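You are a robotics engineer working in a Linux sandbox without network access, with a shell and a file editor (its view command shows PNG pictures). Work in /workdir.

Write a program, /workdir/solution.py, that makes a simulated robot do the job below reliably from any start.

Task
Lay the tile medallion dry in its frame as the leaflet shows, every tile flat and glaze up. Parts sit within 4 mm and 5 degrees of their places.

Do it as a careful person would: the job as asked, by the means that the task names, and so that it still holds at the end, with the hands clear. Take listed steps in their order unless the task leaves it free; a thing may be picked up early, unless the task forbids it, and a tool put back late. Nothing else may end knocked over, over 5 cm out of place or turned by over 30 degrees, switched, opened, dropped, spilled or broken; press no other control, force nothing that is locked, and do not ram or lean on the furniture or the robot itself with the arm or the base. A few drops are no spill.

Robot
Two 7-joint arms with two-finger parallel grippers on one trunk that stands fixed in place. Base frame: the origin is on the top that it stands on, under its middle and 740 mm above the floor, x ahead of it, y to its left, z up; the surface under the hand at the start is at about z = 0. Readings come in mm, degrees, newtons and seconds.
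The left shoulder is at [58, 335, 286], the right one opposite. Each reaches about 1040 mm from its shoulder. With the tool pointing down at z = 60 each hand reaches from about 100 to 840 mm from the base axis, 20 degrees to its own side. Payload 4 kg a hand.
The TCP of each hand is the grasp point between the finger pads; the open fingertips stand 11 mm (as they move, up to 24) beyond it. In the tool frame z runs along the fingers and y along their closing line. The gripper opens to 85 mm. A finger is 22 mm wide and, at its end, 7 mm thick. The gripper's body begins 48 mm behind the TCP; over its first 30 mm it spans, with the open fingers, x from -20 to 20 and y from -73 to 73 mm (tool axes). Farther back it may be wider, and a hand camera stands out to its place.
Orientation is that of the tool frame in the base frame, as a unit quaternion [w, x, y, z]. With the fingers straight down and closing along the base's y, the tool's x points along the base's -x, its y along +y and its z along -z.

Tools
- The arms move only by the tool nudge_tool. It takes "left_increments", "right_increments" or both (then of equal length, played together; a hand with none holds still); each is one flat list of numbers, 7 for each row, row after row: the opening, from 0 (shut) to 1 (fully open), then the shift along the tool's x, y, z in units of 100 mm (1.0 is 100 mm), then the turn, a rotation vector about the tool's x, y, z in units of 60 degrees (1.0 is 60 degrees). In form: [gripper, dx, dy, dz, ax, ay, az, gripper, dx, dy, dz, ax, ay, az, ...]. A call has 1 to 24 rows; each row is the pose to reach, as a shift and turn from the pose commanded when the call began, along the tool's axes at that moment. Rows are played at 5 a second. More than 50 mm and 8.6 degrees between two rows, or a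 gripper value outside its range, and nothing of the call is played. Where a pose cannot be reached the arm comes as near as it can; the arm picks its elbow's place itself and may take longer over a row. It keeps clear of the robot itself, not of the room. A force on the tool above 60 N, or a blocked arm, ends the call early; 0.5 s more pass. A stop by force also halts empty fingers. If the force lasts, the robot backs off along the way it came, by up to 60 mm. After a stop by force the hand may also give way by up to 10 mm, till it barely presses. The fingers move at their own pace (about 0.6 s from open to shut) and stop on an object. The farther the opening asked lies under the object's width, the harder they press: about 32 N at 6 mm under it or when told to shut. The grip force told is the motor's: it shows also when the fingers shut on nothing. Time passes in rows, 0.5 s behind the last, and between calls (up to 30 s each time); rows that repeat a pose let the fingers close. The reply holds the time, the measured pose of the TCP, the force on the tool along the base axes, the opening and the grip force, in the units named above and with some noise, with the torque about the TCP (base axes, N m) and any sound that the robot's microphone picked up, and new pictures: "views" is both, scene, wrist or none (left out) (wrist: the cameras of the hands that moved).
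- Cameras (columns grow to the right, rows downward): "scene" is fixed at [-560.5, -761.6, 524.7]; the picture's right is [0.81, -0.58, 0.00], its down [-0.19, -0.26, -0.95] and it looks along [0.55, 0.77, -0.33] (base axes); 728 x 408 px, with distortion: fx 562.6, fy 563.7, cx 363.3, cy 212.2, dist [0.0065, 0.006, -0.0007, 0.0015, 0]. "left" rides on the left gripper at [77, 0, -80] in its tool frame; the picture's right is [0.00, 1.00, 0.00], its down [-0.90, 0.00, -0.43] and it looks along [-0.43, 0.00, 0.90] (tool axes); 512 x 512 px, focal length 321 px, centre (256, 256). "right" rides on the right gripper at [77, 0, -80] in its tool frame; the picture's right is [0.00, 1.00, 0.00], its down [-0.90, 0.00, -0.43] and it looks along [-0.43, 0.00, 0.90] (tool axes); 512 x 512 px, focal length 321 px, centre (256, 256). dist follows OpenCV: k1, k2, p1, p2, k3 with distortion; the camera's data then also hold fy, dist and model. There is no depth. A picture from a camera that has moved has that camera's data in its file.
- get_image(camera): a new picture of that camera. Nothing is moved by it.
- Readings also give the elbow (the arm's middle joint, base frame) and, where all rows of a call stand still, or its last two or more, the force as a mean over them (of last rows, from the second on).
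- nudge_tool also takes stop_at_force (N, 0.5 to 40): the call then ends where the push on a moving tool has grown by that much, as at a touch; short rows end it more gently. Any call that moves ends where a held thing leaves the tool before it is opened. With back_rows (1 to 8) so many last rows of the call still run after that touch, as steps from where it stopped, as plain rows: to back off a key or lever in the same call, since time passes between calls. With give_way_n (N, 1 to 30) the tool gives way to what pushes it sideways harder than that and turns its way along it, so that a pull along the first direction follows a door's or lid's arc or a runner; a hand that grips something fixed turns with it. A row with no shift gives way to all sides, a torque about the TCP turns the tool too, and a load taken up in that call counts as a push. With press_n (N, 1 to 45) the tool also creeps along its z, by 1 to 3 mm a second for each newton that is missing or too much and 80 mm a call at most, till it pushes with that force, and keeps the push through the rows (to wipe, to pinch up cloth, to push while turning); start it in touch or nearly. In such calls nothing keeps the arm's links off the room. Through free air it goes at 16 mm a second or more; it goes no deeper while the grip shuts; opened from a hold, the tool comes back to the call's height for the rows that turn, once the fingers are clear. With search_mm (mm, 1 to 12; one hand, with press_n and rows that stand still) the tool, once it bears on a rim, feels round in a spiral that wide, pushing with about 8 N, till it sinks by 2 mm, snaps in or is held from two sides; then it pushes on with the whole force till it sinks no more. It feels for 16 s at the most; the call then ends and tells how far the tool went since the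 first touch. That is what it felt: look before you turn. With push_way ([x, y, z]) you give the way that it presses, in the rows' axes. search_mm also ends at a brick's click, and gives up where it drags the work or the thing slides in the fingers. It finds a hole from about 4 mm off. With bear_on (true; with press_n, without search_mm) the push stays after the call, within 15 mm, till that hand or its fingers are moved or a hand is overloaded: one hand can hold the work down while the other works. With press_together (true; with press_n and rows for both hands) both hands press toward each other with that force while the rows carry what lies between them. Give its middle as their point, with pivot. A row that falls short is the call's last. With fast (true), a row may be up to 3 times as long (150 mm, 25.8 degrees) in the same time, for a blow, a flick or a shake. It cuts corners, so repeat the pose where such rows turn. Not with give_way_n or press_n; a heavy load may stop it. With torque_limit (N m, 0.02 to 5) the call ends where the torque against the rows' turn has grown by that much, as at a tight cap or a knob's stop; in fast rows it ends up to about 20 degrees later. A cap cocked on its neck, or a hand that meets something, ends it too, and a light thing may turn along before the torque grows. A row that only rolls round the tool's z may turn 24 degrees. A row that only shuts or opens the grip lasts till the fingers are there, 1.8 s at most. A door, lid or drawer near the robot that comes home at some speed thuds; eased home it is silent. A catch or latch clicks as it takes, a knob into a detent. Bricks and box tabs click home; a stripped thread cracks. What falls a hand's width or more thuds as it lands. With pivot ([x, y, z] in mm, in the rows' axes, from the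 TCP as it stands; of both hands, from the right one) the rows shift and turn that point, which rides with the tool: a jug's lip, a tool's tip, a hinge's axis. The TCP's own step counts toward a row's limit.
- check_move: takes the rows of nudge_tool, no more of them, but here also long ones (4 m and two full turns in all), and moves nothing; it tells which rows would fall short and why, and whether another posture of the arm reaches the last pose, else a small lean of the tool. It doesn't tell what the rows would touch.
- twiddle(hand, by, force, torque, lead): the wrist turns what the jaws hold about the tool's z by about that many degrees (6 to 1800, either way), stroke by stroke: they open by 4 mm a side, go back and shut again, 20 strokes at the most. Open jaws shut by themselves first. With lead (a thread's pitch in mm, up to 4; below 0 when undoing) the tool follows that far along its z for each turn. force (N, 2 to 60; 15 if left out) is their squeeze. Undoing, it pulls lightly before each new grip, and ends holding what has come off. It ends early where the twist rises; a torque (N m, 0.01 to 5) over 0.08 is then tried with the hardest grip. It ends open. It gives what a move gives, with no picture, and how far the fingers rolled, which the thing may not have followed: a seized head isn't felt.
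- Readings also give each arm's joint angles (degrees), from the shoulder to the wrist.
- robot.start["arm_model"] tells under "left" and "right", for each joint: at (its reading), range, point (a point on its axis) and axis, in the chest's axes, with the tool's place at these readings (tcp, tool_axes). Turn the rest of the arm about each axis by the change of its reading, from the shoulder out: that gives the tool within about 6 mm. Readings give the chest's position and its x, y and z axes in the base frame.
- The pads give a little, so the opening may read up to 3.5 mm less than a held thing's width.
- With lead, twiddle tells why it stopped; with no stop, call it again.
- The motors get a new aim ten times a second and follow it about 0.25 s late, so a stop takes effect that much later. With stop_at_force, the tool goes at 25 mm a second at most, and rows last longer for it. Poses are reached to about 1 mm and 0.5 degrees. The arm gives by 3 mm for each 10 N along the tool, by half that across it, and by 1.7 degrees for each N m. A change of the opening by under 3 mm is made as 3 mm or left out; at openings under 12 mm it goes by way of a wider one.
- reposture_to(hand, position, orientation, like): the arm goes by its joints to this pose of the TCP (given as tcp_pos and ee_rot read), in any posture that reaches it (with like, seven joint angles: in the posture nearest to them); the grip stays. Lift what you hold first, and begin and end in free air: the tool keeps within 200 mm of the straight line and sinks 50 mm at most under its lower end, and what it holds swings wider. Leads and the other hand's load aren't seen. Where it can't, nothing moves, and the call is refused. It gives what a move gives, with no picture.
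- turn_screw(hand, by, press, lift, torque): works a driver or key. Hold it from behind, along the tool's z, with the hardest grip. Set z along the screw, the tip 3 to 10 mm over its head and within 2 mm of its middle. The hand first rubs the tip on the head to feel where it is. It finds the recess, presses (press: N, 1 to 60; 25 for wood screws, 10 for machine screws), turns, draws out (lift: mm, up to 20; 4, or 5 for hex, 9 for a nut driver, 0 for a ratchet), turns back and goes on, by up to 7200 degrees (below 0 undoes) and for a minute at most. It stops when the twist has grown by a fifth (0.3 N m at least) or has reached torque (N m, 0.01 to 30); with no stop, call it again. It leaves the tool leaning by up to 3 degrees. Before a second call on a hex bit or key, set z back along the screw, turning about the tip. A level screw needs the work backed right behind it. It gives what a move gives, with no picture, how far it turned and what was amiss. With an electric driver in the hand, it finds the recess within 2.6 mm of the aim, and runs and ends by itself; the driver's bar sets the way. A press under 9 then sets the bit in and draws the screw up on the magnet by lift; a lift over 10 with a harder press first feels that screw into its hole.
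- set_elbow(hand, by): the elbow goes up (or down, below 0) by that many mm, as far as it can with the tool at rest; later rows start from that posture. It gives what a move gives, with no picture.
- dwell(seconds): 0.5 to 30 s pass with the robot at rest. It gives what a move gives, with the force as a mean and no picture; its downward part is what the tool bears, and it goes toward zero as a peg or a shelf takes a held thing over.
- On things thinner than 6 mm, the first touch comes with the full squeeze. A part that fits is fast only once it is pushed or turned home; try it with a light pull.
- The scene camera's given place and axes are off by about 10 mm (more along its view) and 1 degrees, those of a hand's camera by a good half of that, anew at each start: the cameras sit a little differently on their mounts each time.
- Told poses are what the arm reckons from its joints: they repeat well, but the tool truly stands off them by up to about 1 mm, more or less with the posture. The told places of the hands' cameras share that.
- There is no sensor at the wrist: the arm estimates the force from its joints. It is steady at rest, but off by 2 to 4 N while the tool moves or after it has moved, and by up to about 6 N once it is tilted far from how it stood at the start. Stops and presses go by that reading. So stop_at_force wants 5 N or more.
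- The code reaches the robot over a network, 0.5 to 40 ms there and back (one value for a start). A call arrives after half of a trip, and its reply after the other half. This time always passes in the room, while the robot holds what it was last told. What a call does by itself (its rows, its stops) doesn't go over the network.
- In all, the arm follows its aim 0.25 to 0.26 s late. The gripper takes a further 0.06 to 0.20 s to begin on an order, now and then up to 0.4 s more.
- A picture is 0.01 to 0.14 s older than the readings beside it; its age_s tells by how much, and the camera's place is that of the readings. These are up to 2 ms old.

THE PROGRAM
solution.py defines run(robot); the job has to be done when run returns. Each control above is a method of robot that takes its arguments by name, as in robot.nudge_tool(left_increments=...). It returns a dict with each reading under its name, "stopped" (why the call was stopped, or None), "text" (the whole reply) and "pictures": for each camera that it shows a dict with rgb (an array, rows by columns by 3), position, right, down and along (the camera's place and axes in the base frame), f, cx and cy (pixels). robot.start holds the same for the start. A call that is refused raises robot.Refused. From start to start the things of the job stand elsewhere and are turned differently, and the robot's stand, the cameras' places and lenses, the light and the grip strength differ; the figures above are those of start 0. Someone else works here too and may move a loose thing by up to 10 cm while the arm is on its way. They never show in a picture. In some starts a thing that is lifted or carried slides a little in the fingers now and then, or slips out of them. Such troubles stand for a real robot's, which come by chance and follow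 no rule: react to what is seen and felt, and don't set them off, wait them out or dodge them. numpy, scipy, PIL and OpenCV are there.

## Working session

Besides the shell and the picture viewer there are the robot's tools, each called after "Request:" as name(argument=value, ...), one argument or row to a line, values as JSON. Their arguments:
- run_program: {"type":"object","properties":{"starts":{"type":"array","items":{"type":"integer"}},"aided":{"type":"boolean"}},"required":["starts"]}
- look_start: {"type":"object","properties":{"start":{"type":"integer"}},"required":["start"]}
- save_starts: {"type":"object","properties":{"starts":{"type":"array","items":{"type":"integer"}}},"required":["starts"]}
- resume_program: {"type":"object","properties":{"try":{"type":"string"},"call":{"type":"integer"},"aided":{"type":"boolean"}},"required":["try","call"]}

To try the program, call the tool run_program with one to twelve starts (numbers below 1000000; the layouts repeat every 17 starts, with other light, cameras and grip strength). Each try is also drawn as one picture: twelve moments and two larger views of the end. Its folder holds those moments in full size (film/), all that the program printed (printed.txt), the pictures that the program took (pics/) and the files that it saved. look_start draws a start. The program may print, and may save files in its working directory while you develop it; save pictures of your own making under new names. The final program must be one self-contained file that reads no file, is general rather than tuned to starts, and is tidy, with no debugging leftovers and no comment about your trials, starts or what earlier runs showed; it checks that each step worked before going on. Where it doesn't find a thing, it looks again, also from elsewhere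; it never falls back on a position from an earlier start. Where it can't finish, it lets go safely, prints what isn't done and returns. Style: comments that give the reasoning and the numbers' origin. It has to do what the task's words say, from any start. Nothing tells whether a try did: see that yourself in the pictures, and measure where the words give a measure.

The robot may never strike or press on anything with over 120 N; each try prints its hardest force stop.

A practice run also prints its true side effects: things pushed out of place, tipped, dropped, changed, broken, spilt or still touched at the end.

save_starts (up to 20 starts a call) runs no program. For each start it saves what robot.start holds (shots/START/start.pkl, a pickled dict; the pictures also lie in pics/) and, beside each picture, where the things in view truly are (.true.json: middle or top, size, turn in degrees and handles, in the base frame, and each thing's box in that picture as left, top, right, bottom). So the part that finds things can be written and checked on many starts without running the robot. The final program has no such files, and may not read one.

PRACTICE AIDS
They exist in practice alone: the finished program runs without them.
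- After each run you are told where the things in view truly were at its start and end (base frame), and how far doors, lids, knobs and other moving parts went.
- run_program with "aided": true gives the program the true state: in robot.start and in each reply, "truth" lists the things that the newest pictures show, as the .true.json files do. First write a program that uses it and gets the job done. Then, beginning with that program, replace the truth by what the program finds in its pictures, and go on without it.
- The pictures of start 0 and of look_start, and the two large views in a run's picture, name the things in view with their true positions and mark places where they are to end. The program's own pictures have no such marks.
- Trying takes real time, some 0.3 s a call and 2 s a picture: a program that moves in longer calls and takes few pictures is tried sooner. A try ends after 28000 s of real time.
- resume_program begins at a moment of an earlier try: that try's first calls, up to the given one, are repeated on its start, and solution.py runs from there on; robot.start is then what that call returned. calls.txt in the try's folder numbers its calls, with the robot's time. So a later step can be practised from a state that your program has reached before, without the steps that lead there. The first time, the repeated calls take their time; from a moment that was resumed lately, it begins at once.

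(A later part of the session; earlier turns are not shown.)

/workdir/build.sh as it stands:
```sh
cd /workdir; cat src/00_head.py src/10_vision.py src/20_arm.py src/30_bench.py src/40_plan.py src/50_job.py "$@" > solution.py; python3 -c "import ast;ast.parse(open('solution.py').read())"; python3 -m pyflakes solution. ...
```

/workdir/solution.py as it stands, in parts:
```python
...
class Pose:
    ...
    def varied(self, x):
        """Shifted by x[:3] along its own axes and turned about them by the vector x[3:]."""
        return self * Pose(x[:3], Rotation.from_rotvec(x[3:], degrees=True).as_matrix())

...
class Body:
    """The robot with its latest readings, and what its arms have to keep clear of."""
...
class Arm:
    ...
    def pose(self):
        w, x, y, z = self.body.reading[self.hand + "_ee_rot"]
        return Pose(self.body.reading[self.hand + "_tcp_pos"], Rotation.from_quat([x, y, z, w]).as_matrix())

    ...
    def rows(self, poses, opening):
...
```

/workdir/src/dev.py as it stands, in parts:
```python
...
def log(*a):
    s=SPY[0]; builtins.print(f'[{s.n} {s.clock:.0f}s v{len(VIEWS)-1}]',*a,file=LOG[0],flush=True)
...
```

```bash
cd /workdir && ls runs/021_start2001 && cat runs/021_start2001/printed.txt && sed -n 1,140p runs/021_start2001/calls.txt | cut -c1-200
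```

```text
calls.txt
film
film.png
pics
printed.txt
solution.py
Setback: the right arm was stopped (stopped in row 3 (right hand): the held thing left the tool; the commanded pose is now the measured one).
Setback: the left arm fell 8 mm and 1 degrees short.
While freeing the left hand: the left arm fell 8 mm and 0 degrees short.
While freeing the left hand: the left arm fell 8 mm and 1 degrees short.
While freeing the left hand: the left arm fell 8 mm and 1 degrees short.
Setback: the left arm was stopped (stopped in row 3 (left hand): the held thing left the tool; the commanded pose is now the measured one).
All nine tiles lie in their places.
1 3.1 s nudge_tool
2 6.5 s nudge_tool
3 15.2 s reposture_to
4 23.1 s reposture_to
5 24.7 s reposture_to
6 24.7 s get_image
7 28.1 s reposture_to
8 28.1 s get_image
9 30.1 s reposture_to
10 30.1 s get_image
11 33.0 s reposture_to
12 33.0 s get_image
13 37.8 s reposture_to
14 39.4 s reposture_to
15 39.4 s get_image
16 42.7 s reposture_to
17 42.7 s get_image
18 44.6 s reposture_to
19 44.7 s get_image
20 47.6 s reposture_to
21 47.6 s get_image
22 52.4 s reposture_to
23 54.2 s check_move
24 59.5 s nudge_tool
25 61.4 s nudge_tool
26 61.4 s get_image
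27 61.5 s check_move
28 63.8 s nudge_tool
29 65.5 s set_elbow
30 65.5 s get_image
31 65.5 s check_move
32 69.1 s nudge_tool
33 69.1 s get_image
34 69.2 s check_move
35 70.7 s nudge_tool
36 70.8 s get_image
37 70.8 s check_move
38 74.4 s nudge_tool
39 74.4 s get_image
40 74.5 s check_move
41 76.0 s nudge_tool
42 76.1 s get_image
43 80.3 s nudge_tool
44 80.3 s check_move
45 85.3 s nudge_tool
46 86.2 s nudge_tool
47 86.3 s get_image
48 86.3 s check_move
49 88.1 s nudge_tool
50 88.1 s get_image
51 88.2 s check_move
52 91.9 s nudge_tool
53 92.0 s get_image
54 92.0 s check_move
55 93.8 s nudge_tool
56 93.8 s get_image
57 93.9 s check_move
58 97.6 s nudge_tool
59 100.0 s set_elbow
60 100.0 s get_image
61 100.0 s check_move
62 102.0 s nudge_tool
63 102.0 s get_image
64 110.4 s check_move
65 113.7 s nudge_tool
66 113.8 s get_image
67 114.0 s check_move
68 114.2 s check_move
69 114.3 s check_move
70 114.4 s check_move
71 115.3 s check_move
72 115.4 s check_move
73 116.3 s check_move
74 119.2 s nudge_tool
75 120.8 s nudge_tool
76 120.8 s get_image
77 120.9 s check_move
78 121.8 s nudge_tool
79 124.0 s nudge_tool
80 125.3 s nudge_tool
81 127.2 s nudge_tool
82 128.2 s nudge_tool
83 129.9 s nudge_tool
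84 131.5 s nudge_tool
85 131.7 s check_move
86 136.3 s nudge_tool
87 138.6 s nudge_tool
88 140.6 s set_elbow
89 140.6 s get_image
90 140.9 s check_move
91 142.2 s nudge_tool
92 143.8 s nudge_tool
93 143.8 s get_image
94 143.9 s check_move
95 144.8 s nudge_tool
96 147.0 s nudge_tool
97 148.1 s nudge_tool
98 149.8 s nudge_tool
99 151.0 s nudge_tool
100 152.3 s nudge_tool
101 152.4 s get_image
102 153.3 s nudge_tool
103 154.3 s nudge_tool
104 158.8 s nudge_tool
105 162.6 s nudge_tool
106 164.2 s set_elbow
107 164.3 s get_image
108 165.9 s nudge_tool
109 166.8 s nudge_tool
110 167.8 s nudge_tool
111 167.8 s get_image
112 168.8 s nudge_tool
113 170.3 s nudge_tool
114 171.3 s nudge_tool
115 173.0 s nudge_tool
116 174.6 s nudge_tool
117 174.6 s get_image
118 180.0 s nudge_tool
119 181.2 s nudge_tool
120 182.1 s nudge_tool
121 182.1 s check_move
122 186.0 s nudge_tool
123 187.0 s nudge_tool
124 187.0 s get_image
125 189.8 s nudge_tool
126 191.4 s nudge_tool
127 194.1 s nudge_tool
128 195.0 s nudge_tool
129 196.1 s nudge_tool
130 197.7 s nudge_tool
131 199.6 s nudge_tool
132 199.7 s get_image
133 199.8 s check_move
134 202.5 s nudge_tool
135 202.6 s get_image
136 202.8 s check_move
137 204.8 s nudge_tool
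138 204.8 s get_image
139 205.2 s check_move
140 206.5 s nudge_tool
```

```bash
cd /workdir && cat src/dev.py && cat lg.sh && sh build.sh src/dev.py && wc -l solution.py
```

```text
# ----- development harness (not part of the final program)
import pickle, time, sys, traceback, builtins
class Watchdog(BaseException): pass
np.set_printoptions(suppress=True,precision=1,linewidth=170)
LOG=[None]; VIEWS=[]; SPY=[None]
def log(*a):
    s=SPY[0]; builtins.print(f'[{s.n} {s.clock:.0f}s v{len(VIEWS)-1}]',*a,file=LOG[0],flush=True)
def print(*a):
    log('PRINT',*a)
    if str(a[0]).startswith(('Giving','Not done','All')): builtins.print(*a)
class Spy:
    def __init__(s, robot, maxcalls=1800, maxtime=2400):
        s._r=robot; s.start=robot.start; s.Refused=robot.Refused; s.n=0; s.t0=time.time(); s.mc=maxcalls; s.mt=maxtime
        s.truth=None; s.clock=0
    def __getattr__(s,name):
        fn=getattr(s._r,name)
        def g(**k):
            s.n+=1
            if s.n>s.mc or time.time()-s.t0>s.mt: raise Watchdog('watchdog')
            j0=name=='set_elbow' and JOB[0].body.reading[k['hand']+'_joint angles']; r=fn(**k); s.truth=r.get('truth',s.truth); s.clock=r.get('clock',s.clock)
            for key in r:
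                if any(w in key for w in ('reach','sound','short','hear')) and 'every row' not in key: log('   reply:',key,str(r[key])[:150])
            if name=='set_elbow': log('   set_elbow',j0,r[k['hand']+'_joint angles'])
            if r.get('stopped') and 'as much as was asked' not in r['stopped']: log('   stopped:',r['stopped'][:200])
            return r
        return g
def pe(p): return np.r_[p.p,Rotation.from_matrix(p.R).as_euler('ZYX',degrees=True)]
def true_near(kind,p):
    T=[t for t in SPY[0].truth or [] if kind in t['name']]
    if not T: return ''
    t=min(T,key=lambda t:np.linalg.norm(np.array(t['centre'])-p)); return f"TRUE {t['centre']} y{t['yaw']} t{t['tilt']} z{t['foot_top_z']}"
def safe(fn,*a,**k):
    try: fn(*a,**k)
    except Exception as e: log('HOOK ERROR',repr(e))
def after(cls,name,fn):
    old=getattr(cls,name)
    def new(*a,**k):
        r=old(*a,**k); safe(fn,r,*a,**k); return r
    setattr(cls,name,staticmethod(new) if isinstance(cls.__dict__[name],staticmethod) else new)
def before(cls,name,fn):
    old=getattr(cls,name)
    def new(*a,**k):
        safe(fn,*a,**k); return old(*a,**k)
    setattr(cls,name,new)
def tp(t): return (t.kind,t.pose.p,t.pose.R,t.roll)
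JOB=[None]
def keep(view,arm):
    b=JOB[0].bench
    VIEWS.append(dict(tag=sys._getframe(2).f_code.co_name,hand=arm.hand,told=(view.told.p,view.told.R),mount=(view.camera.mount.p,view.camera.mount.R),error=view.camera.error.copy(),table=view.camera.table_rgb,opening=view.opening,cal=view.camera.calibrated,f=view.f,truth=SPY[0].truth,
      load=arm.load and tp(arm.load),frame=b and (b.frame.p,b.frame.R),laid=b and {SLOTS.index(s):tp(t) for s,t in b.laid.items()},loose=b and [tp(t) for t in b.loose]))
after(Arm,'look',keep)
before(Job,'survey',lambda j:JOB.__setitem__(0,j))
after(Job,'survey',lambda r,j:log('survey frame',pe(j.bench.frame)[[0,1,3]],'leaflet',pe(j.body.leaflet)[[0,1,3]],[a.camera.error for a in j.arms],[(t.kind[0],round(t.score,2)) for t in j.bench.loose]))
before(Job,'advance',lambda j,s:log('=====',s.name))
before(Job,'survey_again',lambda j:log('SURVEY AGAIN'))
after(Job,'survey_again',lambda r,j:log('  stock',[(t.kind[0],t.pose.p[:2].round(),round(t.score,2)) for t in j.bench.loose]))
after(Bench,'find_again',lambda r,b,v,t:(not r or t.vague or t.roll or t.pose.p[2]>1) and log('  find',r,'VAGUE'*int(t.vague),f'ROLL{t.roll}'*int(t.roll>0),pe(t.pose),true_near(t.kind,t.pose.p)))
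after(Job,'adopt',lambda r,j,t:r and log('  ADOPT'))
after(Planner,'meeting',lambda r,p,g:log('  meeting',r and (r.giving.p,r.giving.tool_angles,r.taking.p,r.taking.tool_angles)))
after(Job,'put_down',lambda r,j,a,g:log('  put down',pe(j.bench.loose[-1].pose)[[0,1,3]]))
before(Job,'pick',lambda j,p:log('pick',p.arm.hand,f'cost {p.cost:.1f}',pe(p.pose),'grip',p.grip.holding.p[0].round(),p.grip.taking.tool_angles[:2],'final' if p.final else f'relay {pe(p.goal)[[0,1,3]]}',true_near(p.tile.kind,p.pose.p)))
after(Job,'measure_load',lambda r,a,v:log('  load',a.opening,pe(Pose([0,0,-tip_reach(a.opening)],np.eye(3)).shifted(0).__class__([0,0,0],FINGERS_DOWN)*Pose([0,0,-tip_reach(a.opening)],np.eye(3))*a.load.pose),'at',pe(v.tool*a.load.pose),true_near(a.load.kind,v.tool.p)))
after(Bench,'frame_shift',lambda r,b,v,l=None:log('  shift',r and pe(b.frame.inverse()*r*b.frame)))
after(Arm,'feel',lambda r,a,g,f=6:log('  feel',r,'left',(a.pose.p-g.p),'tip',round(tip_height(a.pose,a.opening),1),'load',a.load and round(a.pose(a.load.pose.p)[2],1)))
after(Bench,'check_laid',lambda r,b,v,ss:[log('  laid',s.name,'UNSEEN' if s in r else '',(b.frame.inverse()(b.laid[s].pose.p)-[s.u,s.v,0])[:2],round(wrap(b.laid[s].pose.yaw-b.place(s).yaw,90),1),b.laid[s].pose.p[:2],true_near(s.kind,b.laid[s].pose.p)) for s in ss])
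before(Job,'drag',lambda j,t,g:log('DRAG',t.offset(g)))
after(Arm,'can_visit',lambda r,a,*g:r or log('  OBJECTED',a.hand,g[0].p,g[-1].p,len(g)))
after(Job,'stands_proud',lambda r,a,t:log('  PROUD' if r else '  level',true_near('pencil',t.pose.p)))
real_run=run
def run(robot):
    LOG[0]=open('out.txt','w'); SPY[0]=Spy(robot)
    try: real_run(SPY[0])
    except BaseException:
        log(traceback.format_exc()); builtins.print('CRASH',traceback.format_exc()[-150:])
    finally:
        log('END',[(t['name'][:7],t['tilt']) for t in SPY[0].truth or [] if t.get('tilt')])
        pickle.dump(VIEWS,open('views.pkl','wb')); log('real',round(time.time()-SPY[0].t0),'MB',__import__('resource').getrusage(0).ru_maxrss//1024)
# usage: lg.sh start from-pattern nlines
f=$(ls -d runs/*_start$1 | tail -1)/out.txt
grep -v "   reply: every\|  shift \[" $f | awk -v p="$2" '$0~p{f=1} f' | head -${3:-30} | sed 's/  */ /g; s/; the commanded pose is now the measured one//' | cut -c1-200
2189 solution.py
2189 solution.py
```

View /workdir/runs/021_start2001/film.png

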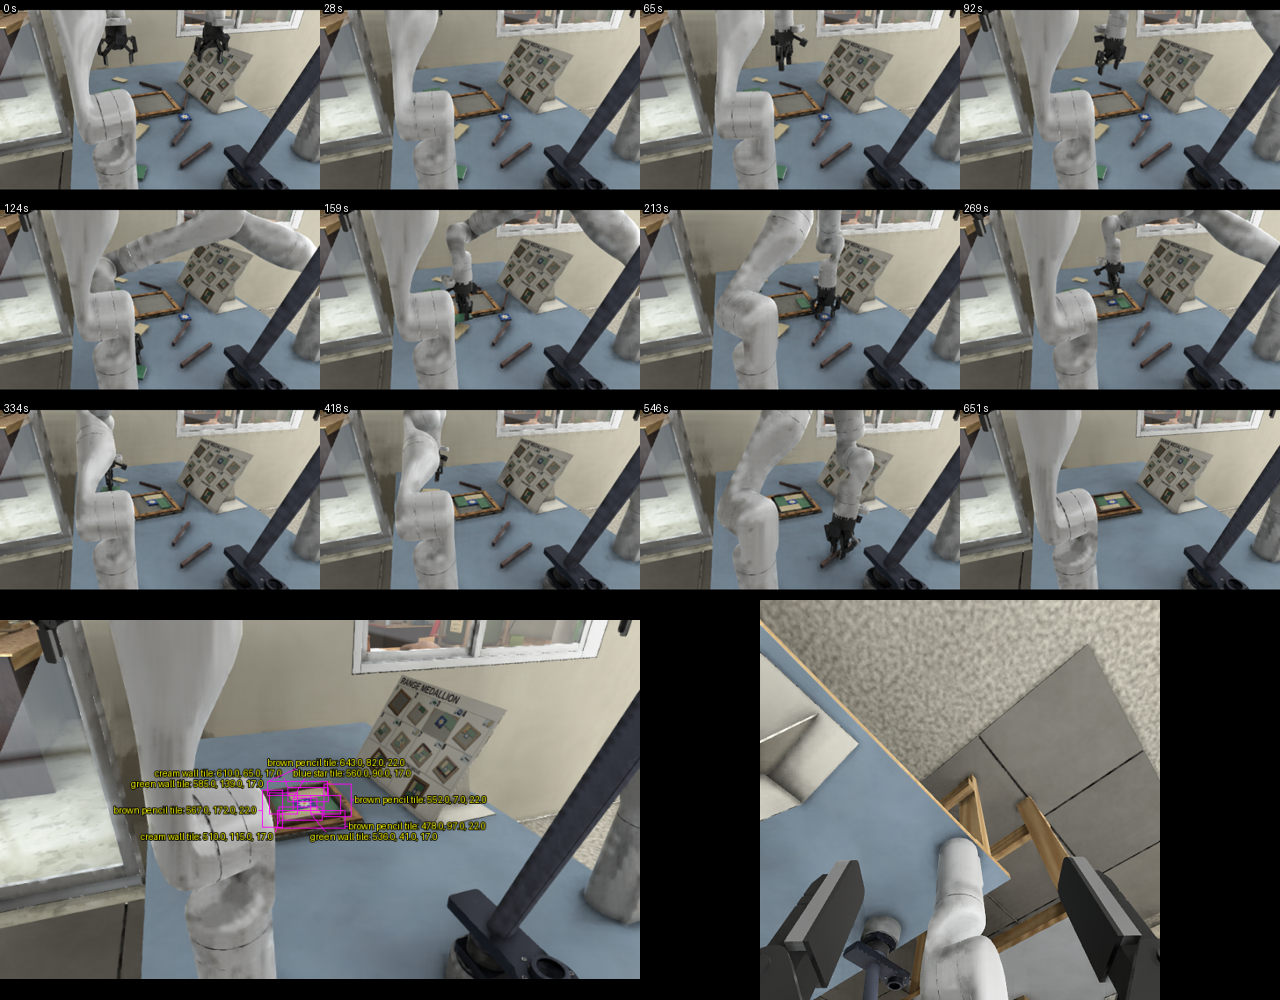

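```bash
cd /workdir && cat > src/trace.py <<'EOF'

_old_call=Body.call
def _call(self, control, **k):
    r=_old_call(self, control, **k)
    if control=='nudge_tool':
        for h in ('left','right'):
            if h+'_increments' in k:
                a=self.arms[h]; rows=np.array(k[h+'_increments']).reshape(-1,7)
                want=a.aim.varied(np.r_[rows[-1,1:4]*100,rows[-1,4:]*60])
                d=a.pose.p-want.p
                if np.linalg.norm(d)>2.0 and not r['stopped']:
                    log('   TRACE',h,len(rows),'want',want.p,want.tool_angles,'off',d,'F',r[h+'_force'],'J',r[h+'_joint angles'],'open',r[h+'_opening'], '|', r['text'][:300].replace('\n',' / '))
    return r
Body.call=_call
EOF
cat build.sh; sh build.sh src/dev.py src/trace.py && python3 -c "import ast;ast.parse(open('solution.py').read())"
```

```text
cd /workdir; cat src/00_head.py src/10_vision.py src/20_arm.py src/30_bench.py src/40_plan.py src/50_job.py "$@" > solution.py; python3 -c "import ast;ast.parse(open('solution.py').read())"; python3 -m pyflakes solution.py 2>/dev/null | head; wc -l solution.py
2203 solution.py
```

Request:
run_program(
  starts=[2001,2006],
)

```text
start 2001: the program ran to its end; ended at 680 s after 506 calls; force stops 0; side effects: none; picture: runs/022_start2001/film.png
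truly, at the start (base frame, mm): blue star tile middle [399.0, -13.0, 5.0], turned -96.0 degrees; green wall tile middle [790.0, 258.0, 5.0], turned 95.0 degrees; brown pencil tile middle [533.0, -80.0, 10.0], turned -33.0 degrees; cream wall tile middle [366.0, 210.0, 5.0], turned 134.0 degrees; brown pencil tile middle [779.0, 34.0, 10.0], turned 35.0 degrees; green wall tile middle [172.0, 286.0, 5.0], turned 60.0 degrees; brown pencil tile middle [293.0, 51.0, 10.0], turned -48.0 degrees; cream wall tile middle [942.0, 189.0, 5.0], turned -141.0 degrees; brown pencil tile middle [164.0, 52.0, 10.0], turned -67.0 degrees; leaflet middle [595.0, -250.0, 133.0], turned -178.0 degrees
truly, at the end (base frame, mm): blue star tile middle [560.0, 90.0, 17.0], turned -180.0 degrees; green wall tile middle [536.0, 40.0, 17.0], turned -180.0 degrees; brown pencil tile middle [552.0, 8.0, 22.0], turned 0.0 degrees; cream wall tile middle [610.0, 66.0, 17.0], turned -90.0 degrees; brown pencil tile middle [478.0, 97.0, 22.0], turned 90.0 degrees; green wall tile middle [585.0, 140.0, 17.0], turned 180.0 degrees; brown pencil tile middle [643.0, 82.0, 22.0], turned -90.0 degrees; cream wall tile middle [511.0, 115.0, 17.0], turned -90.0 degrees; brown pencil tile middle [568.0, 172.0, 22.0], turned 0.0 degrees
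All nine tiles lie in their places.

start 2006: the program ran to its end; ended at 697 s after 533 calls; force stops 0; side effects: none; picture: runs/022_start2006/film.png
truly, at the start (base frame, mm): blue star tile middle [311.0, -186.0, 5.0], turned 105.0 degrees; green wall tile middle [191.0, 485.0, 5.0], turned 28.0 degrees; brown pencil tile middle [457.0, 373.0, 10.0], turned -67.0 degrees; cream wall tile middle [372.0, 90.0, 5.0], turned -131.0 degrees; brown pencil tile middle [165.0, 645.0, 10.0], turned -162.0 degrees; green wall tile middle [214.0, 34.0, 5.0], turned -10.0 degrees; brown pencil tile middle [363.0, -27.0, 10.0], turned -178.0 degrees; cream wall tile middle [416.0, 578.0, 5.0], turned 20.0 degrees; brown pencil tile middle [97.0, -135.0, 10.0], turned -132.0 degrees; leaflet middle [666.0, 228.0, 133.0], turned -90.0 degrees
truly, at the end (base frame, mm): blue star tile middle [311.0, 260.0, 17.0], turned 90.0 degrees; green wall tile middle [261.0, 285.0, 17.0], turned 90.0 degrees; brown pencil tile middle [318.0, 341.0, 22.0], turned 0.0 degrees; cream wall tile middle [335.0, 310.0, 17.0], turned -180.0 degrees; brown pencil tile middle [302.0, 178.0, 22.0], turned 180.0 degrees; green wall tile middle [360.0, 236.0, 17.0], turned 90.0 degrees; brown pencil tile middle [392.0, 252.0, 22.0], turned -90.0 degrees; cream wall tile middle [286.0, 210.0, 17.0], turned 0.0 degrees; brown pencil tile middle [229.0, 267.0, 22.0], turned -90.0 degrees
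All nine tiles lie in their places.
```

```bash
cd /workdir && grep -n "TRACE\|PRINT" runs/022_start2001/out.txt | sed 's/  */ /g' | cut -c1-420 | head -40; echo; grep -n "TRACE\|PRINT" runs/022_start2006/out.txt | sed 's/  */ /g' | cut -c1-260 | head -30
```

```text
22:[82 126s v21] PRINT Setback: the fingers shut to 41 mm on the green tile.
23:[83 128s v21] TRACE right 6 want [175.4 287.7 84. ] [-144.5 -12. -0. ] off [ 1.5 -0.4 8.6] F [0.7, -0.1, 0.2] J [70.9, 63.4, -15.0, 42.9, 5.6, 83.4, -44.6] open 40.8 | clock: 128.0 / left_tcp_pos: [290.0, 523.1, 420.2] / left_ee_rot: [-0.002, 0.939, 0.344, -0.001] / left_force: [-0.1, 0.9, -3.0] / left_moment: [-0.31, -0.01, 0.05] / left_opening: 85.1 / left_grasp_force: 0.0 / left_joint angles: [-15.2, -2.7, 23.4
24:[83 128s v21] PRINT While freeing the right hand: the right arm fell 9 mm and 0 degrees short.
26:[87 140s v21] TRACE left 18 want [754.5 321.1 106.5] [120. 24. 0.] off [ 0.2 2.9 -2. ] F [0.9, 0.8, -1.9] J [-12.7, 57.4, -8.4, 56.8, -17.6, 58.2, 76.7] open 85.1 | clock: 140.5 / left_tcp_pos: [754.7, 324.0, 104.5] / left_ee_rot: [0.103, 0.849, -0.487, 0.179] / left_force: [0.9, 0.8, -1.9] / left_moment: [-0.27, 0.06, 0.04] / left_opening: 85.1 / left_grasp_force: 0.1 / left_joint angles: [-12.7, 57.4, -8.4, 56.8
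28:[96 149s v23] TRACE left 8 want [790.4 261.1 16.1] [107. 24. -0.] off [0.5 0.1 2.8] F [-2.9, -0.4, 3.3] J [-7.2, 73.2, -10.5, 37.6, -14.7, 64.9, 83.5] open 70.7 | clock: 148.9 / left_tcp_pos: [790.9, 261.2, 18.9] / left_ee_rot: [0.123, 0.785, -0.583, 0.167] / left_force: [-2.9, -0.4, 3.3] / left_moment: [-0.11, -0.13, 0.29] / left_opening: 70.7 / left_grasp_force: 1.8 / left_joint angles: [-7.2, 73.2, -10.5, 37.6,
40:[128 188s v28] TRACE left 5 want [537.6 39.2 35.4] [-179.9 0.4 -0. ] off [ 0.4 -0.4 2.7] F [0.1, 2.0, 4.4] J [42.1, 51.0, 19.6, 81.9, -19.6, 50.3, -16.6] open 48.8 | clock: 187.6 / left_tcp_pos: [538.0, 38.8, 38.1] / left_ee_rot: [0.0, 1.0, -0.001, 0.002] / left_force: [0.1, 2.0, 4.4] / left_moment: [-0.23, 0.37, 0.19] / left_opening: 48.8 / left_grasp_force: 26.5 / left_joint angles: [42.1, 51.0, 19.6, 81.9, -19.
56:[163 228s v35] TRACE left 20 want [289.9 522.7 420. ] [-140. 0. 0.] off [ 0.3 -2.2 2.6] F [-0.1, 1.1, -1.6] J [-11.1, -3.1, 26.6, 88.1, 1.7, 94.6, -2.4] open 56.0 | clock: 227.7 / left_tcp_pos: [290.2, 520.5, 422.6] / left_ee_rot: [-0.003, 0.939, 0.344, 0.001] / left_force: [-0.1, 1.1, -1.6] / left_moment: [-0.22, 0.04, 0.17] / left_opening: 56.0 / left_grasp_force: 0.0 / left_joint angles: [-11.1, -3.1, 26.6, 88.
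57:[164 228s v35] TRACE left 1 want [289.9 522.7 420. ] [-140. 0. 0.] off [ 0.7 -2.3 2.4] F [-0.2, 1.1, -1.5] J [-11.1, -3.1, 26.6, 88.0, 1.8, 94.6, -2.3] open 56.0 | clock: 228.5 / left_tcp_pos: [290.6, 520.4, 422.4] / left_ee_rot: [-0.004, 0.939, 0.343, 0.0] / left_force: [-0.2, 1.1, -1.5] / left_mean force: [-0.05, 1.12, -1.56] / left_moment: [-0.21, 0.02, 0.17] / left_opening: 56.0 / left_grasp_force: 0.0 / left_
58:[167 234s v35] TRACE right 20 want [509.8 -45.5 294.1] [-90.8 0. 0. ] off [-1.6 1.4 0.5] F [0.6, 0.5, -0.2] J [30.5, 31.6, -3.6, 65.8, 2.1, 82.6, 55.7] open 84.8 | clock: 234.1 / left_tcp_pos: [289.9, 523.0, 419.7] / left_ee_rot: [0.003, 0.939, 0.343, 0.0] / left_force: [0.4, 0.5, -1.3] / left_moment: [-0.11, 0.26, 0.18] / left_opening: 56.0 / left_grasp_force: 0.1 / left_joint angles: [-11.6, -2.8, 27.3, 88.4, 1.
59:[168 237s v35] TRACE right 9 want [385.8 191.1 127.4] [-45. 0. 0.] off [-2.5 0.4 0.8] F [1.2, -0.9, 0.3] J [52.2, 50.7, -13.0, 62.2, 10.7, 67.9, 70.9] open 84.8 | clock: 236.6 / left_tcp_pos: [289.9, 523.0, 419.6] / left_ee_rot: [0.003, 0.939, 0.343, 0.0] / left_force: [0.5, 0.6, -1.4] / left_moment: [-0.12, 0.27, 0.18] / left_opening: 56.0 / left_grasp_force: 0.0 / left_joint angles: [-11.6, -2.8, 27.3, 88.4, 1.0
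61:[177 244s v37] TRACE right 8 want [367.3 210.1 15. ] [-45.5 0. 0. ] off [0.7 0.4 3.3] F [-1.3, -0.4, 4.7] J [54.9, 59.9, -11.8, 64.3, 12.2, 57.1, 66.8] open 63.7 | clock: 244.1 / left_tcp_pos: [290.0, 523.0, 419.7] / left_ee_rot: [0.003, 0.939, 0.343, 0.0] / left_force: [0.5, 0.7, -1.5] / left_moment: [-0.13, 0.27, 0.2] / left_opening: 56.0 / left_grasp_force: 0.1 / left_joint angles: [-11.6, -2.8, 27.3, 88.4, 1.0
65:[185 253s v38] PRINT Setback: the right arm was stopped (stopped in row 6 (right hand): the held thing left the tool; the commanded pose is now the measured one).
67:[191 268s v38] TRACE left 18 want [473.2 191.1 144.2] [113.5 5. -0. ] off [ 0.7 -1.3 1.4] F [0.9, 1.6, -1.8] J [12.3, 26.3, -4.4, 105.7, -3.2, 44.9, 52.3] open 85.1 | clock: 267.7 / left_tcp_pos: [473.9, 189.8, 145.6] / left_ee_rot: [0.027, 0.836, -0.546, 0.038] / left_force: [0.9, 1.6, -1.8] / left_moment: [-0.28, 0.23, 0.29] / left_opening: 85.1 / left_grasp_force: 0.0 / left_joint angles: [12.3, 26.3, -4.4, 105
101:[268 379s v53] TRACE right 20 want [ 444.6 -451.2 499.4] [150.8 -0. 0. ] off [-3.5 -0.4 -1.3] F [-1.9, -0.5, -0.5] J [3.1, 15.2, 33.6, 55.0, -9.4, 111.7, -3.3] open 56.3 | clock: 379.4 / left_tcp_pos: [290.0, 522.9, 420.3] / left_ee_rot: [0.0, 0.94, 0.341, 0.002] / left_force: [4.6, -0.8, -1.4] / left_moment: [0.16, 0.8, -0.05] / left_opening: 85.1 / left_grasp_force: 0.2 / left_joint angles: [-13.4, -3.0, 25.2, 
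102:[269 382s v53] TRACE right 6 want [ 289.9 -522.9 420. ] [140. 0. 0.] off [-2.2 0.4 -1.9] F [0.8, 0.8, 0.7] J [-1.3, -3.8, 36.4, 89.1, 2.2, 93.9, -2.4] open 56.3 | clock: 381.9 / left_tcp_pos: [289.9, 522.9, 420.4] / left_ee_rot: [-0.002, 0.94, 0.341, 0.002] / left_force: [4.5, -0.8, -1.8] / left_moment: [0.15, 0.77, -0.04] / left_opening: 85.1 / left_grasp_force: 0.0 / left_joint angles: [-13.4, -3.0, 25.2, 88.4,
106:[287 404s v55] PRINT Setback: the left arm was stopped (stopped in row 4 (left hand): the held thing left the tool; the commanded pose is now the measured one).
109:[299 416s v57] TRACE left 8 want [945.9 195.5 14.2] [-163.8 45. -0. ] off [0.4 0.1 3.4] F [2.4, 1.8, 2.8] J [23.0, 80.8, 28.7, 34.1, 1.4, 30.4, -44.1] open 79.2 | clock: 416.1 / left_tcp_pos: [946.3, 195.6, 17.6] / left_ee_rot: [-0.053, 0.915, 0.127, 0.379] / left_force: [2.4, 1.8, 2.8] / left_moment: [-0.3, 0.7, 0.2] / left_opening: 79.2 / left_grasp_force: 0.4 / left_joint angles: [23.0, 80.8, 28.7, 34.1, 1.4, 
111:[301 419s v57] TRACE left 5 want [945.9 195.5 24.7] [-163.8 45. -0. ] off [ 0.6 -0.4 2.2] F [3.2, -0.1, 1.5] J [23.1, 80.0, 28.6, 34.2, 1.4, 31.1, -43.7] open 55.2 | clock: 419.4 / left_tcp_pos: [946.5, 195.1, 26.9] / left_ee_rot: [-0.055, 0.915, 0.127, 0.379] / left_force: [3.2, -0.1, 1.5] / left_mean force: [3.04, 0.07, 0.49] / left_moment: [-0.08, 0.54, 0.14] / left_opening: 55.2 / left_grasp_force: 27.1 / lef
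114:[309 433s v57] TRACE left 3 want [734.6 277.9 19.8] [-120. 45. 0.] off [0.7 0.2 7.2] F [-4.5, 0.1, 11.9] J [30.2, 66.7, 15.2, 66.2, 41.3, 51.8, -112.2] open 54.4 | clock: 433.4 / left_tcp_pos: [735.3, 278.1, 27.0] / left_ee_rot: [-0.197, 0.798, 0.463, 0.332] / left_force: [-4.5, 0.1, 11.9] / left_moment: [-0.16, 0.43, 0.27] / left_opening: 54.4 / left_grasp_force: 27.1 / left_joint angles: [30.2, 66.7, 15.2, 66.2
116:[310 436s v57] TRACE left 5 want [734.6 277.9 19.8] [-120. 45. 0.] off [0.5 0.1 7.3] F [0.0, -0.4, 1.5] J [30.3, 66.7, 15.3, 66.3, 41.2, 51.8, -112.2] open 61.1 | clock: 435.5 / left_tcp_pos: [735.1, 278.0, 27.1] / left_ee_rot: [-0.197, 0.798, 0.463, 0.332] / left_force: [0.0, -0.4, 1.5] / left_mean force: [-0.05, -0.32, 1.66] / left_moment: [-0.2, 0.33, 0.27] / left_opening: 61.1 / left_grasp_force: 0.1 / left_j
118:[315 443s v57] TRACE left 16 want [543.9 98. 167.2] [154.5 -0. 0. ] off [ 2. -2.1 -0.2] F [0.2, 1.9, 0.4] J [5.9, 43.9, -37.3, 77.1, 26.8, 68.5, -20.3] open 85.1 | clock: 443.2 / left_tcp_pos: [545.9, 95.9, 167.0] / left_ee_rot: [-0.002, 0.976, -0.218, -0.005] / left_force: [0.2, 1.9, 0.4] / left_moment: [-0.39, 0.12, 0.09] / left_opening: 85.1 / left_grasp_force: 0.0 / left_joint angles: [5.9, 43.9, -37.3, 77.1,
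128:[331 463s v60] TRACE left 8 want [735.1 267.5 15.1] [79.5 -0. 0. ] off [ 0.2 -0.6 2.8] F [0.7, 0.8, 2.5] J [-3.4, 70.1, -28.1, 44.8, 28.3, 69.9, 83.3] open 63.2 | clock: 462.7 / left_tcp_pos: [735.3, 266.9, 17.9] / left_ee_rot: [0.002, -0.639, 0.769, 0.0] / left_force: [0.7, 0.8, 2.5] / left_moment: [-0.3, 0.28, 0.23] / left_opening: 63.2 / left_grasp_force: 0.5 / left_joint angles: [-3.4, 70.1, -28.1, 44.8, 28.3
146:[374 508s v69] TRACE left 4 want [544.5 5.4 49.6] [-179.9 0. -0. ] off [ 0.4 -0.1 5.2] F [-0.2, 1.7, 10.0] J [31.8, 51.6, -3.7, 74.2, 3.7, 54.4, -36.6] open 12.8 | clock: 508.1 / left_tcp_pos: [544.9, 5.3, 54.8] / left_ee_rot: [-0.001, 1.0, 0.002, 0.0] / left_force: [-0.2, 1.7, 10.0] / left_moment: [-0.29, 0.28, 0.06] / left_opening: 12.8 / left_grasp_force: 26.8 / left_joint angles: [31.8, 51.6, -3.7, 74.2, 3.7,
148:[376 511s v69] TRACE left 5 want [547. 9.5 42.1] [-179.9 0. -0. ] off [-0.3 -0. 4.7] F [-1.7, 1.4, 6.4] J [31.3, 52.2, -3.7, 74.6, 3.7, 53.4, -36.1] open 12.8 | clock: 510.7 / left_tcp_pos: [546.7, 9.5, 46.8] / left_ee_rot: [-0.001, 1.0, 0.002, -0.001] / left_force: [-1.7, 1.4, 6.4] / left_moment: [-0.07, 0.14, 0.19] / left_opening: 12.8 / left_grasp_force: 27.0 / left_joint angles: [31.3, 52.2, -3.7, 74.6, 3.7, 
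163:[409 549s v75] TRACE left 4 want [646.5 76. 51.3] [90. -5. -0.] off [ 0.9 -0.1 4.6] F [-2.2, 3.5, 6.5] J [17.0, 62.2, -22.4, 54.0, 25.8, 70.1, 51.7] open 12.8 | clock: 549.2 / left_tcp_pos: [647.4, 75.9, 55.9] / left_ee_rot: [-0.032, 0.708, -0.705, -0.03] / left_force: [-2.2, 3.5, 6.5] / left_moment: [-0.5, 0.17, 0.16] / left_opening: 12.8 / left_grasp_force: 27.1 / left_joint angles: [17.0, 62.2, -22.4, 54.0, 25
165:[412 553s v75] TRACE left 5 want [642.4 78.5 43.8] [90. -5. -0.] off [ 0.5 -0.4 4.3] F [-1.9, -1.0, 5.7] J [16.7, 62.2, -22.3, 55.8, 26.0, 68.5, 51.6] open 12.8 | clock: 552.8 / left_tcp_pos: [642.9, 78.1, 48.1] / left_ee_rot: [0.031, -0.705, 0.708, 0.03] / left_force: [-1.9, -1.0, 5.7] / left_moment: [0.2, 0.28, 0.31] / left_opening: 12.8 / left_grasp_force: 26.9 / left_joint angles: [16.7, 62.2, -22.3, 55.8, 26
188:[458 614s v82] TRACE left 16 want [289.9 522.7 420. ] [-140. 0. 0.] off [ 1.3 2.5 -0.6] F [0.5, 0.8, 0.2] J [-24.7, -1.8, 15.5, 87.6, 0.1, 94.4, 0.5] open 85.1 | clock: 614.1 / left_tcp_pos: [291.2, 525.2, 419.4] / left_ee_rot: [0.004, 0.941, 0.34, -0.001] / left_force: [0.5, 0.8, 0.2] / left_moment: [-0.25, 0.06, 0.19] / left_opening: 85.1 / left_grasp_force: 0.0 / left_joint angles: [-24.7, -1.8, 15.5, 87.6, 0.
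189:[461 620s v82] TRACE right 20 want [714.3 -87.2 194.2] [-150.4 22.9 -0. ] off [ 2.1 -1.1 1.6] F [-0.1, 0.4, -0.1] J [24.0, 43.3, 11.6, 67.8, -17.1, 48.2, 21.5] open 85.1 | clock: 619.7 / left_tcp_pos: [290.5, 522.3, 419.5] / left_ee_rot: [-0.003, 0.939, 0.344, -0.002] / left_force: [0.2, 1.7, 1.1] / left_moment: [-0.33, 0.1, 0.13] / left_opening: 85.1 / left_grasp_force: 0.0 / left_joint angles: [-24.2, -2.3, 14.
190:[462 621s v82] TRACE right 4 want [720.7 -8.9 105.3] [-144. 25. 0.] off [ 1.4 -1.3 0.7] F [1.6, 0.9, -0.8] J [27.7, 52.5, 8.8, 67.3, -20.0, 37.5, 25.3] open 85.1 | clock: 621.2 / left_tcp_pos: [290.5, 522.3, 419.5] / left_ee_rot: [-0.003, 0.939, 0.344, -0.002] / left_force: [0.3, 1.7, 1.1] / left_moment: [-0.35, 0.1, 0.13] / left_opening: 85.1 / left_grasp_force: 0.0 / left_joint angles: [-24.2, -2.3, 14.8, 88.0,
192:[473 631s v84] TRACE right 10 want [744.3 9.6 22.1] [-144.6 10. -0. ] off [0.1 0.6 3.5] F [-1.3, -0.5, 4.8] J [28.6, 74.1, 13.8, 29.1, -16.2, 67.9, 14.5] open 27.5 | clock: 631.4 / left_tcp_pos: [290.5, 522.3, 419.5] / left_ee_rot: [-0.003, 0.939, 0.344, -0.002] / left_force: [0.3, 1.7, 1.2] / left_moment: [-0.34, 0.11, 0.13] / left_opening: 85.1 / left_grasp_force: 0.1 / left_joint angles: [-24.2, -2.3, 14.8, 88
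200:[489 650s v87] TRACE right 5 want [479.8 53.2 43.9] [-90. 10. 0.] off [0.3 0.2 4.4] F [-1.5, -1.7, 5.0] J [35.7, 47.2, -3.9, 87.3, -7.8, 39.4, 57.5] open 12.8 | clock: 649.8 / left_tcp_pos: [290.5, 522.3, 419.5] / left_ee_rot: [-0.003, 0.939, 0.344, -0.002] / left_force: [0.3, 1.8, 1.1] / left_moment: [-0.36, 0.11, 0.12] / left_opening: 85.1 / left_grasp_force: 0.1 / left_joint angles: [-24.2, -2.3, 14.8, 88.0, 1
207:[499 668s v88] TRACE right 20 want [ 483.8 -501.3 430.5] [167.4 2.1 0. ] off [-2.3 -0.3 0.2] F [0.6, 0.6, 0.7] J [-5.5, 19.1, 28.0, 62.2, -10.0, 98.6, 17.4] open 85.1 | clock: 668.2 / left_tcp_pos: [290.6, 522.3, 419.5] / left_ee_rot: [-0.003, 0.939, 0.344, -0.002] / left_force: [0.6, 1.7, 0.4] / left_moment: [-0.32, 0.16, 0.15] / left_opening: 85.1 / left_grasp_force: 0.0 / left_joint angles: [-24.2, -2.2, 14.8,
208:[503 675s v88] TRACE left 16 want [543.9 98. 167.2] [154.5 0. 0. ] off [ 1.2 1.2 -2.9] F [1.3, 1.8, 0.2] J [20.0, 38.6, -9.5, 78.8, 6.8, 63.5, -5.3] open 85.1 | clock: 674.6 / left_tcp_pos: [545.1, 99.2, 164.3] / left_ee_rot: [-0.002, 0.976, -0.218, -0.003] / left_force: [1.3, 1.8, 0.2] / left_moment: [-0.48, 0.21, 0.18] / left_opening: 85.1 / left_grasp_force: 0.0 / left_joint angles: [20.0, 38.6, -9.5, 78.8, 6.
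219:[506 680s v89] PRINT All nine tiles lie in their places.

12:[87 130s v24] TRACE right 5 want [359.5 236. 35.4] [-90.2 0.2 -0. ] off [-0.2 0.6 2.3] F [0.0, -1.3, 4.2] J [61.3, 60.0, -1.6, 58.5, 1.4, 61.5, 26.9] open 48.6 | clock: 130.5 / left_tcp_pos: [289.6, 522.4, 419.8] / left_ee_rot: [0.0, 0.94, 0.34, 0.0] / left
29:[126 174s v31] TRACE right 2 want [311.9 261.2 42.9] [-179.9 0. 0. ] off [0.1 0.2 2.4] F [-0.8, -1.4, 4.1] J [75.3, 60.5, 21.0, 57.8, -20.4, 65.0, -55.7] open 23.4 | clock: 174.5 / left_tcp_pos: [289.6, 522.4, 419.8] / left_ee_rot: [0.0, 0.94, 0.34, 0.0] / 
30:[127 176s v31] TRACE right 3 want [308.5 260.1 42.9] [-179.9 0. 0. ] off [1.4 0.7 2.5] F [0.8, 1.5, 3.6] J [75.6, 60.3, 21.0, 58.4, -20.4, 64.5, -55.9] open 24.1 | clock: 175.6 / left_tcp_pos: [289.6, 522.4, 419.8] / left_ee_rot: [0.0, 0.94, 0.34, 0.0] / le
49:[166 218s v39] TRACE right 2 want [336.1 311.5 37.8] [-89.6 0. 0. ] off [0.2 0.2 2.5] F [-0.3, -0.4, 4.0] J [68.5, 69.9, 7.7, 34.8, -7.6, 75.7, 26.5] open 60.5 | clock: 218.3 / left_tcp_pos: [289.6, 522.4, 419.8] / left_ee_rot: [0.0, 0.94, 0.34, 0.0] / left
50:[167 220s v39] TRACE right 3 want [333.3 309.8 37.8] [-89.9 0. 0. ] off [1.1 1.1 2.8] F [1.7, 1.1, 4.4] J [68.7, 69.4, 7.7, 36.0, -7.6, 74.9, 26.3] open 59.8 | clock: 219.5 / left_tcp_pos: [289.6, 522.3, 419.8] / left_ee_rot: [0.0, 0.94, 0.34, 0.0] / left_f
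58:[174 231s v41] TRACE right 20 want [ 412.1 -438.6 366. ] [162.9 0. 0. ] off [1.8 1. 0.6] F [0.2, 0.8, -0.2] J [18.8, 8.7, 43.0, 88.1, -5.9, 85.6, 7.1] open 85.0 | clock: 230.8 / left_tcp_pos: [289.6, 522.4, 419.8] / left_ee_rot: [0.0, 0.94, 0.34, 0.0] / lef
59:[175 232s v41] TRACE right 5 want [ 289.7 -522.7 420. ] [140. 0. 0.] off [1.4 1.2 1.1] F [-0.2, 1.3, -0.2] J [12.1, -4.7, 47.9, 88.7, 3.3, 94.4, -4.3] open 85.0 | clock: 232.3 / left_tcp_pos: [289.7, 522.3, 419.8] / left_ee_rot: [0.0, 0.94, 0.34, 0.0] / lef
65:[199 270s v43] TRACE right 20 want [253.3 89.5 127.2] [-179.8 0. 0. ] off [-5.9 -2.2 -3.8] F [1.4, 0.8, 0.5] J [74.4, 32.6, 12.9, 99.3, -8.7, 49.8, -57.1] open 85.0 | clock: 269.9 / left_tcp_pos: [290.3, 523.4, 420.3] / left_ee_rot: [0.0, 0.939, 0.343, -0.0
66:[200 271s v43] TRACE right 1 want [253.3 89.5 127.2] [-179.8 0. 0. ] off [-6. -2.5 -3.6] F [1.6, 2.0, 0.6] J [74.2, 32.5, 12.7, 99.5, -8.9, 49.7, -56.9] open 85.0 | clock: 270.7 / left_tcp_pos: [290.2, 523.5, 420.3] / left_ee_rot: [0.0, 0.939, 0.343, -0.003
89:[261 342s v55] TRACE right 17 want [335.7 -28.1 127.2] [-178. 0. 0.] off [0.7 1.6 1.5] F [0.6, -0.2, 0.5] J [42.6, 26.9, -6.1, 108.5, 3.2, 44.6, -48.5] open 85.0 | clock: 341.9 / left_tcp_pos: [290.0, 522.1, 420.9] / left_ee_rot: [0.0, 0.94, 0.342, 0.001] /
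91:[272 351s v57] TRACE right 10 want [355.3 -27.2 20.6] [-178.3 -0. -0. ] off [0.5 0.2 3.2] F [0.1, 0.3, 5.8] J [42.7, 40.3, -4.0, 110.7, 5.1, 29.3, -48.3] open 26.9 | clock: 351.4 / left_tcp_pos: [290.1, 522.0, 421.0] / left_ee_rot: [0.0, 0.94, 0.342, 0.001]
95:[280 361s v58] PRINT Setback: the right arm was stopped (stopped in row 8 (right hand): the held thing left the tool; the commanded pose is now the measured one).
104:[315 406s v65] TRACE right 4 want [394.6 210.9 49.9] [-89.8 -0. -0. ] off [-0.1 0.7 5.2] F [-0.9, 0.2, 6.7] J [47.5, 61.0, -26.6, 58.5, 25.5, 65.5, 18.1] open 12.9 | clock: 406.2 / left_tcp_pos: [289.8, 521.4, 420.8] / left_ee_rot: [0.0, 0.94, 0.342, 0.0] 
106:[317 409s v65] TRACE right 5 want [390.5 213.4 42.4] [-89.8 -0. -0. ] off [-0.1 1.2 4.4] F [-1.1, 0.1, 7.6] J [48.0, 61.6, -26.3, 58.8, 25.6, 64.5, 17.5] open 12.9 | clock: 408.8 / left_tcp_pos: [289.8, 521.4, 420.8] / left_ee_rot: [0.0, 0.94, 0.342, 0.0] 
148:[418 544s v80] TRACE right 4 want [224.5 261. 50.2] [-89.9 -0. 0. ] off [0.3 0.4 4.9] F [-0.6, -0.9, 6.4] J [63.8, 57.4, -23.3, 65.6, 22.4, 61.0, 1.9] open 12.9 | clock: 543.8 / left_tcp_pos: [290.1, 522.6, 421.0] / left_ee_rot: [-0.002, 0.94, 0.34, 0.0] /
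150:[420 546s v80] TRACE right 5 want [228.6 258.5 42.7] [-89.9 -0. 0. ] off [0.4 0.2 4.5] F [-1.3, -2.0, 7.3] J [63.4, 57.9, -23.1, 66.3, 22.6, 59.9, 2.1] open 12.9 | clock: 546.5 / left_tcp_pos: [290.0, 522.6, 421.0] / left_ee_rot: [-0.002, 0.94, 0.34, 0.0] 
153:[426 556s v80] TRACE right 7 want [227.1 266.8 52.5] [-89.9 -0. 0. ] off [-0.2 0.2 3. ] F [0.8, 0.4, 7.1] J [64.1, 58.1, -23.0, 63.8, 22.1, 62.0, 2.4] open 0.0 | clock: 555.8 / left_tcp_pos: [290.1, 522.6, 421.0] / left_ee_rot: [-0.002, 0.94, 0.34, 0.0] / 
162:[446 583s v83] PRINT Setback: the left arm was stopped (stopped in row 3 (left hand): the held thing left the tool; the commanded pose is now the measured one).
167:[462 599s v85] PRINT Setback: the left arm was stopped (stopped in row 4 (left hand): the held thing left the tool; the commanded pose is now the measured one).
175:[486 638s v87] TRACE left 16 want [289.9 522.9 420. ] [-140. 0. 0.] off [-3.3 -0.8 1.7] F [-1.9, 0.2, -1.8] J [-17.0, -3.2, 22.1, 88.4, 1.1, 94.4, -0.9] open 19.9 | clock: 638.2 / left_tcp_pos: [286.6, 522.1, 421.7] / left_ee_rot: [0.001, 0.94, 0.342, 0.00
176:[490 645s v87] TRACE right 5 want [301.9 242.6 166.8] [-112.9 0. 0. ] off [1.4 0.6 1.4] F [1.5, 0.3, 1.3] J [58.7, 50.9, -20.3, 55.6, 16.3, 75.7, -8.8] open 84.7 | clock: 645.2 / left_tcp_pos: [290.3, 522.7, 419.3] / left_ee_rot: [-0.003, 0.94, 0.342, 0.00
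194:[514 669s v93] TRACE right 7 want [292. 175. 50.3] [-179.8 -0. -0. ] off [0.1 0.9 4.9] F [0.1, -1.0, 9.8] J [62.7, 48.6, -4.5, 81.1, 4.3, 50.4, -68.1] open 12.9 | clock: 668.9 / left_tcp_pos: [290.4, 522.5, 419.4] / left_ee_rot: [-0.003, 0.94, 0.342, 0.001
196:[518 673s v93] TRACE right 5 want [294.5 179.1 42.8] [-179.8 -0. -0. ] off [0.2 0.3 4.3] F [0.4, -1.3, 8.1] J [62.7, 49.7, -4.3, 80.4, 4.3, 50.0, -68.0] open 12.9 | clock: 673.4 / left_tcp_pos: [290.4, 522.5, 419.4] / left_ee_rot: [-0.003, 0.94, 0.342, 0.0
213:[531 694s v95] TRACE right 20 want [ 412.1 -438.6 366. ] [162.9 0. 0. ] off [-4.3 0.1 1.1] F [1.9, 1.4, 1.5] J [-12.1, 6.7, 6.3, 88.2, -0.8, 85.0, 0.8] open 84.7 | clock: 694.5 / left_tcp_pos: [290.4, 522.5, 419.3] / left_ee_rot: [-0.003, 0.94, 0.342, 0.00
214:[532 696s v95] TRACE right 5 want [ 289.7 -522.7 420. ] [140. 0. 0.] off [-4.6 0.2 1. ] F [2.0, 0.9, 1.2] J [-23.0, -2.9, 16.6, 88.3, 0.9, 94.5, -0.9] open 84.7 | clock: 696.0 / left_tcp_pos: [290.5, 522.5, 419.3] / left_ee_rot: [-0.003, 0.94, 0.342, 0.001
215:[533 697s v95] PRINT All nine tiles lie in their places.
```

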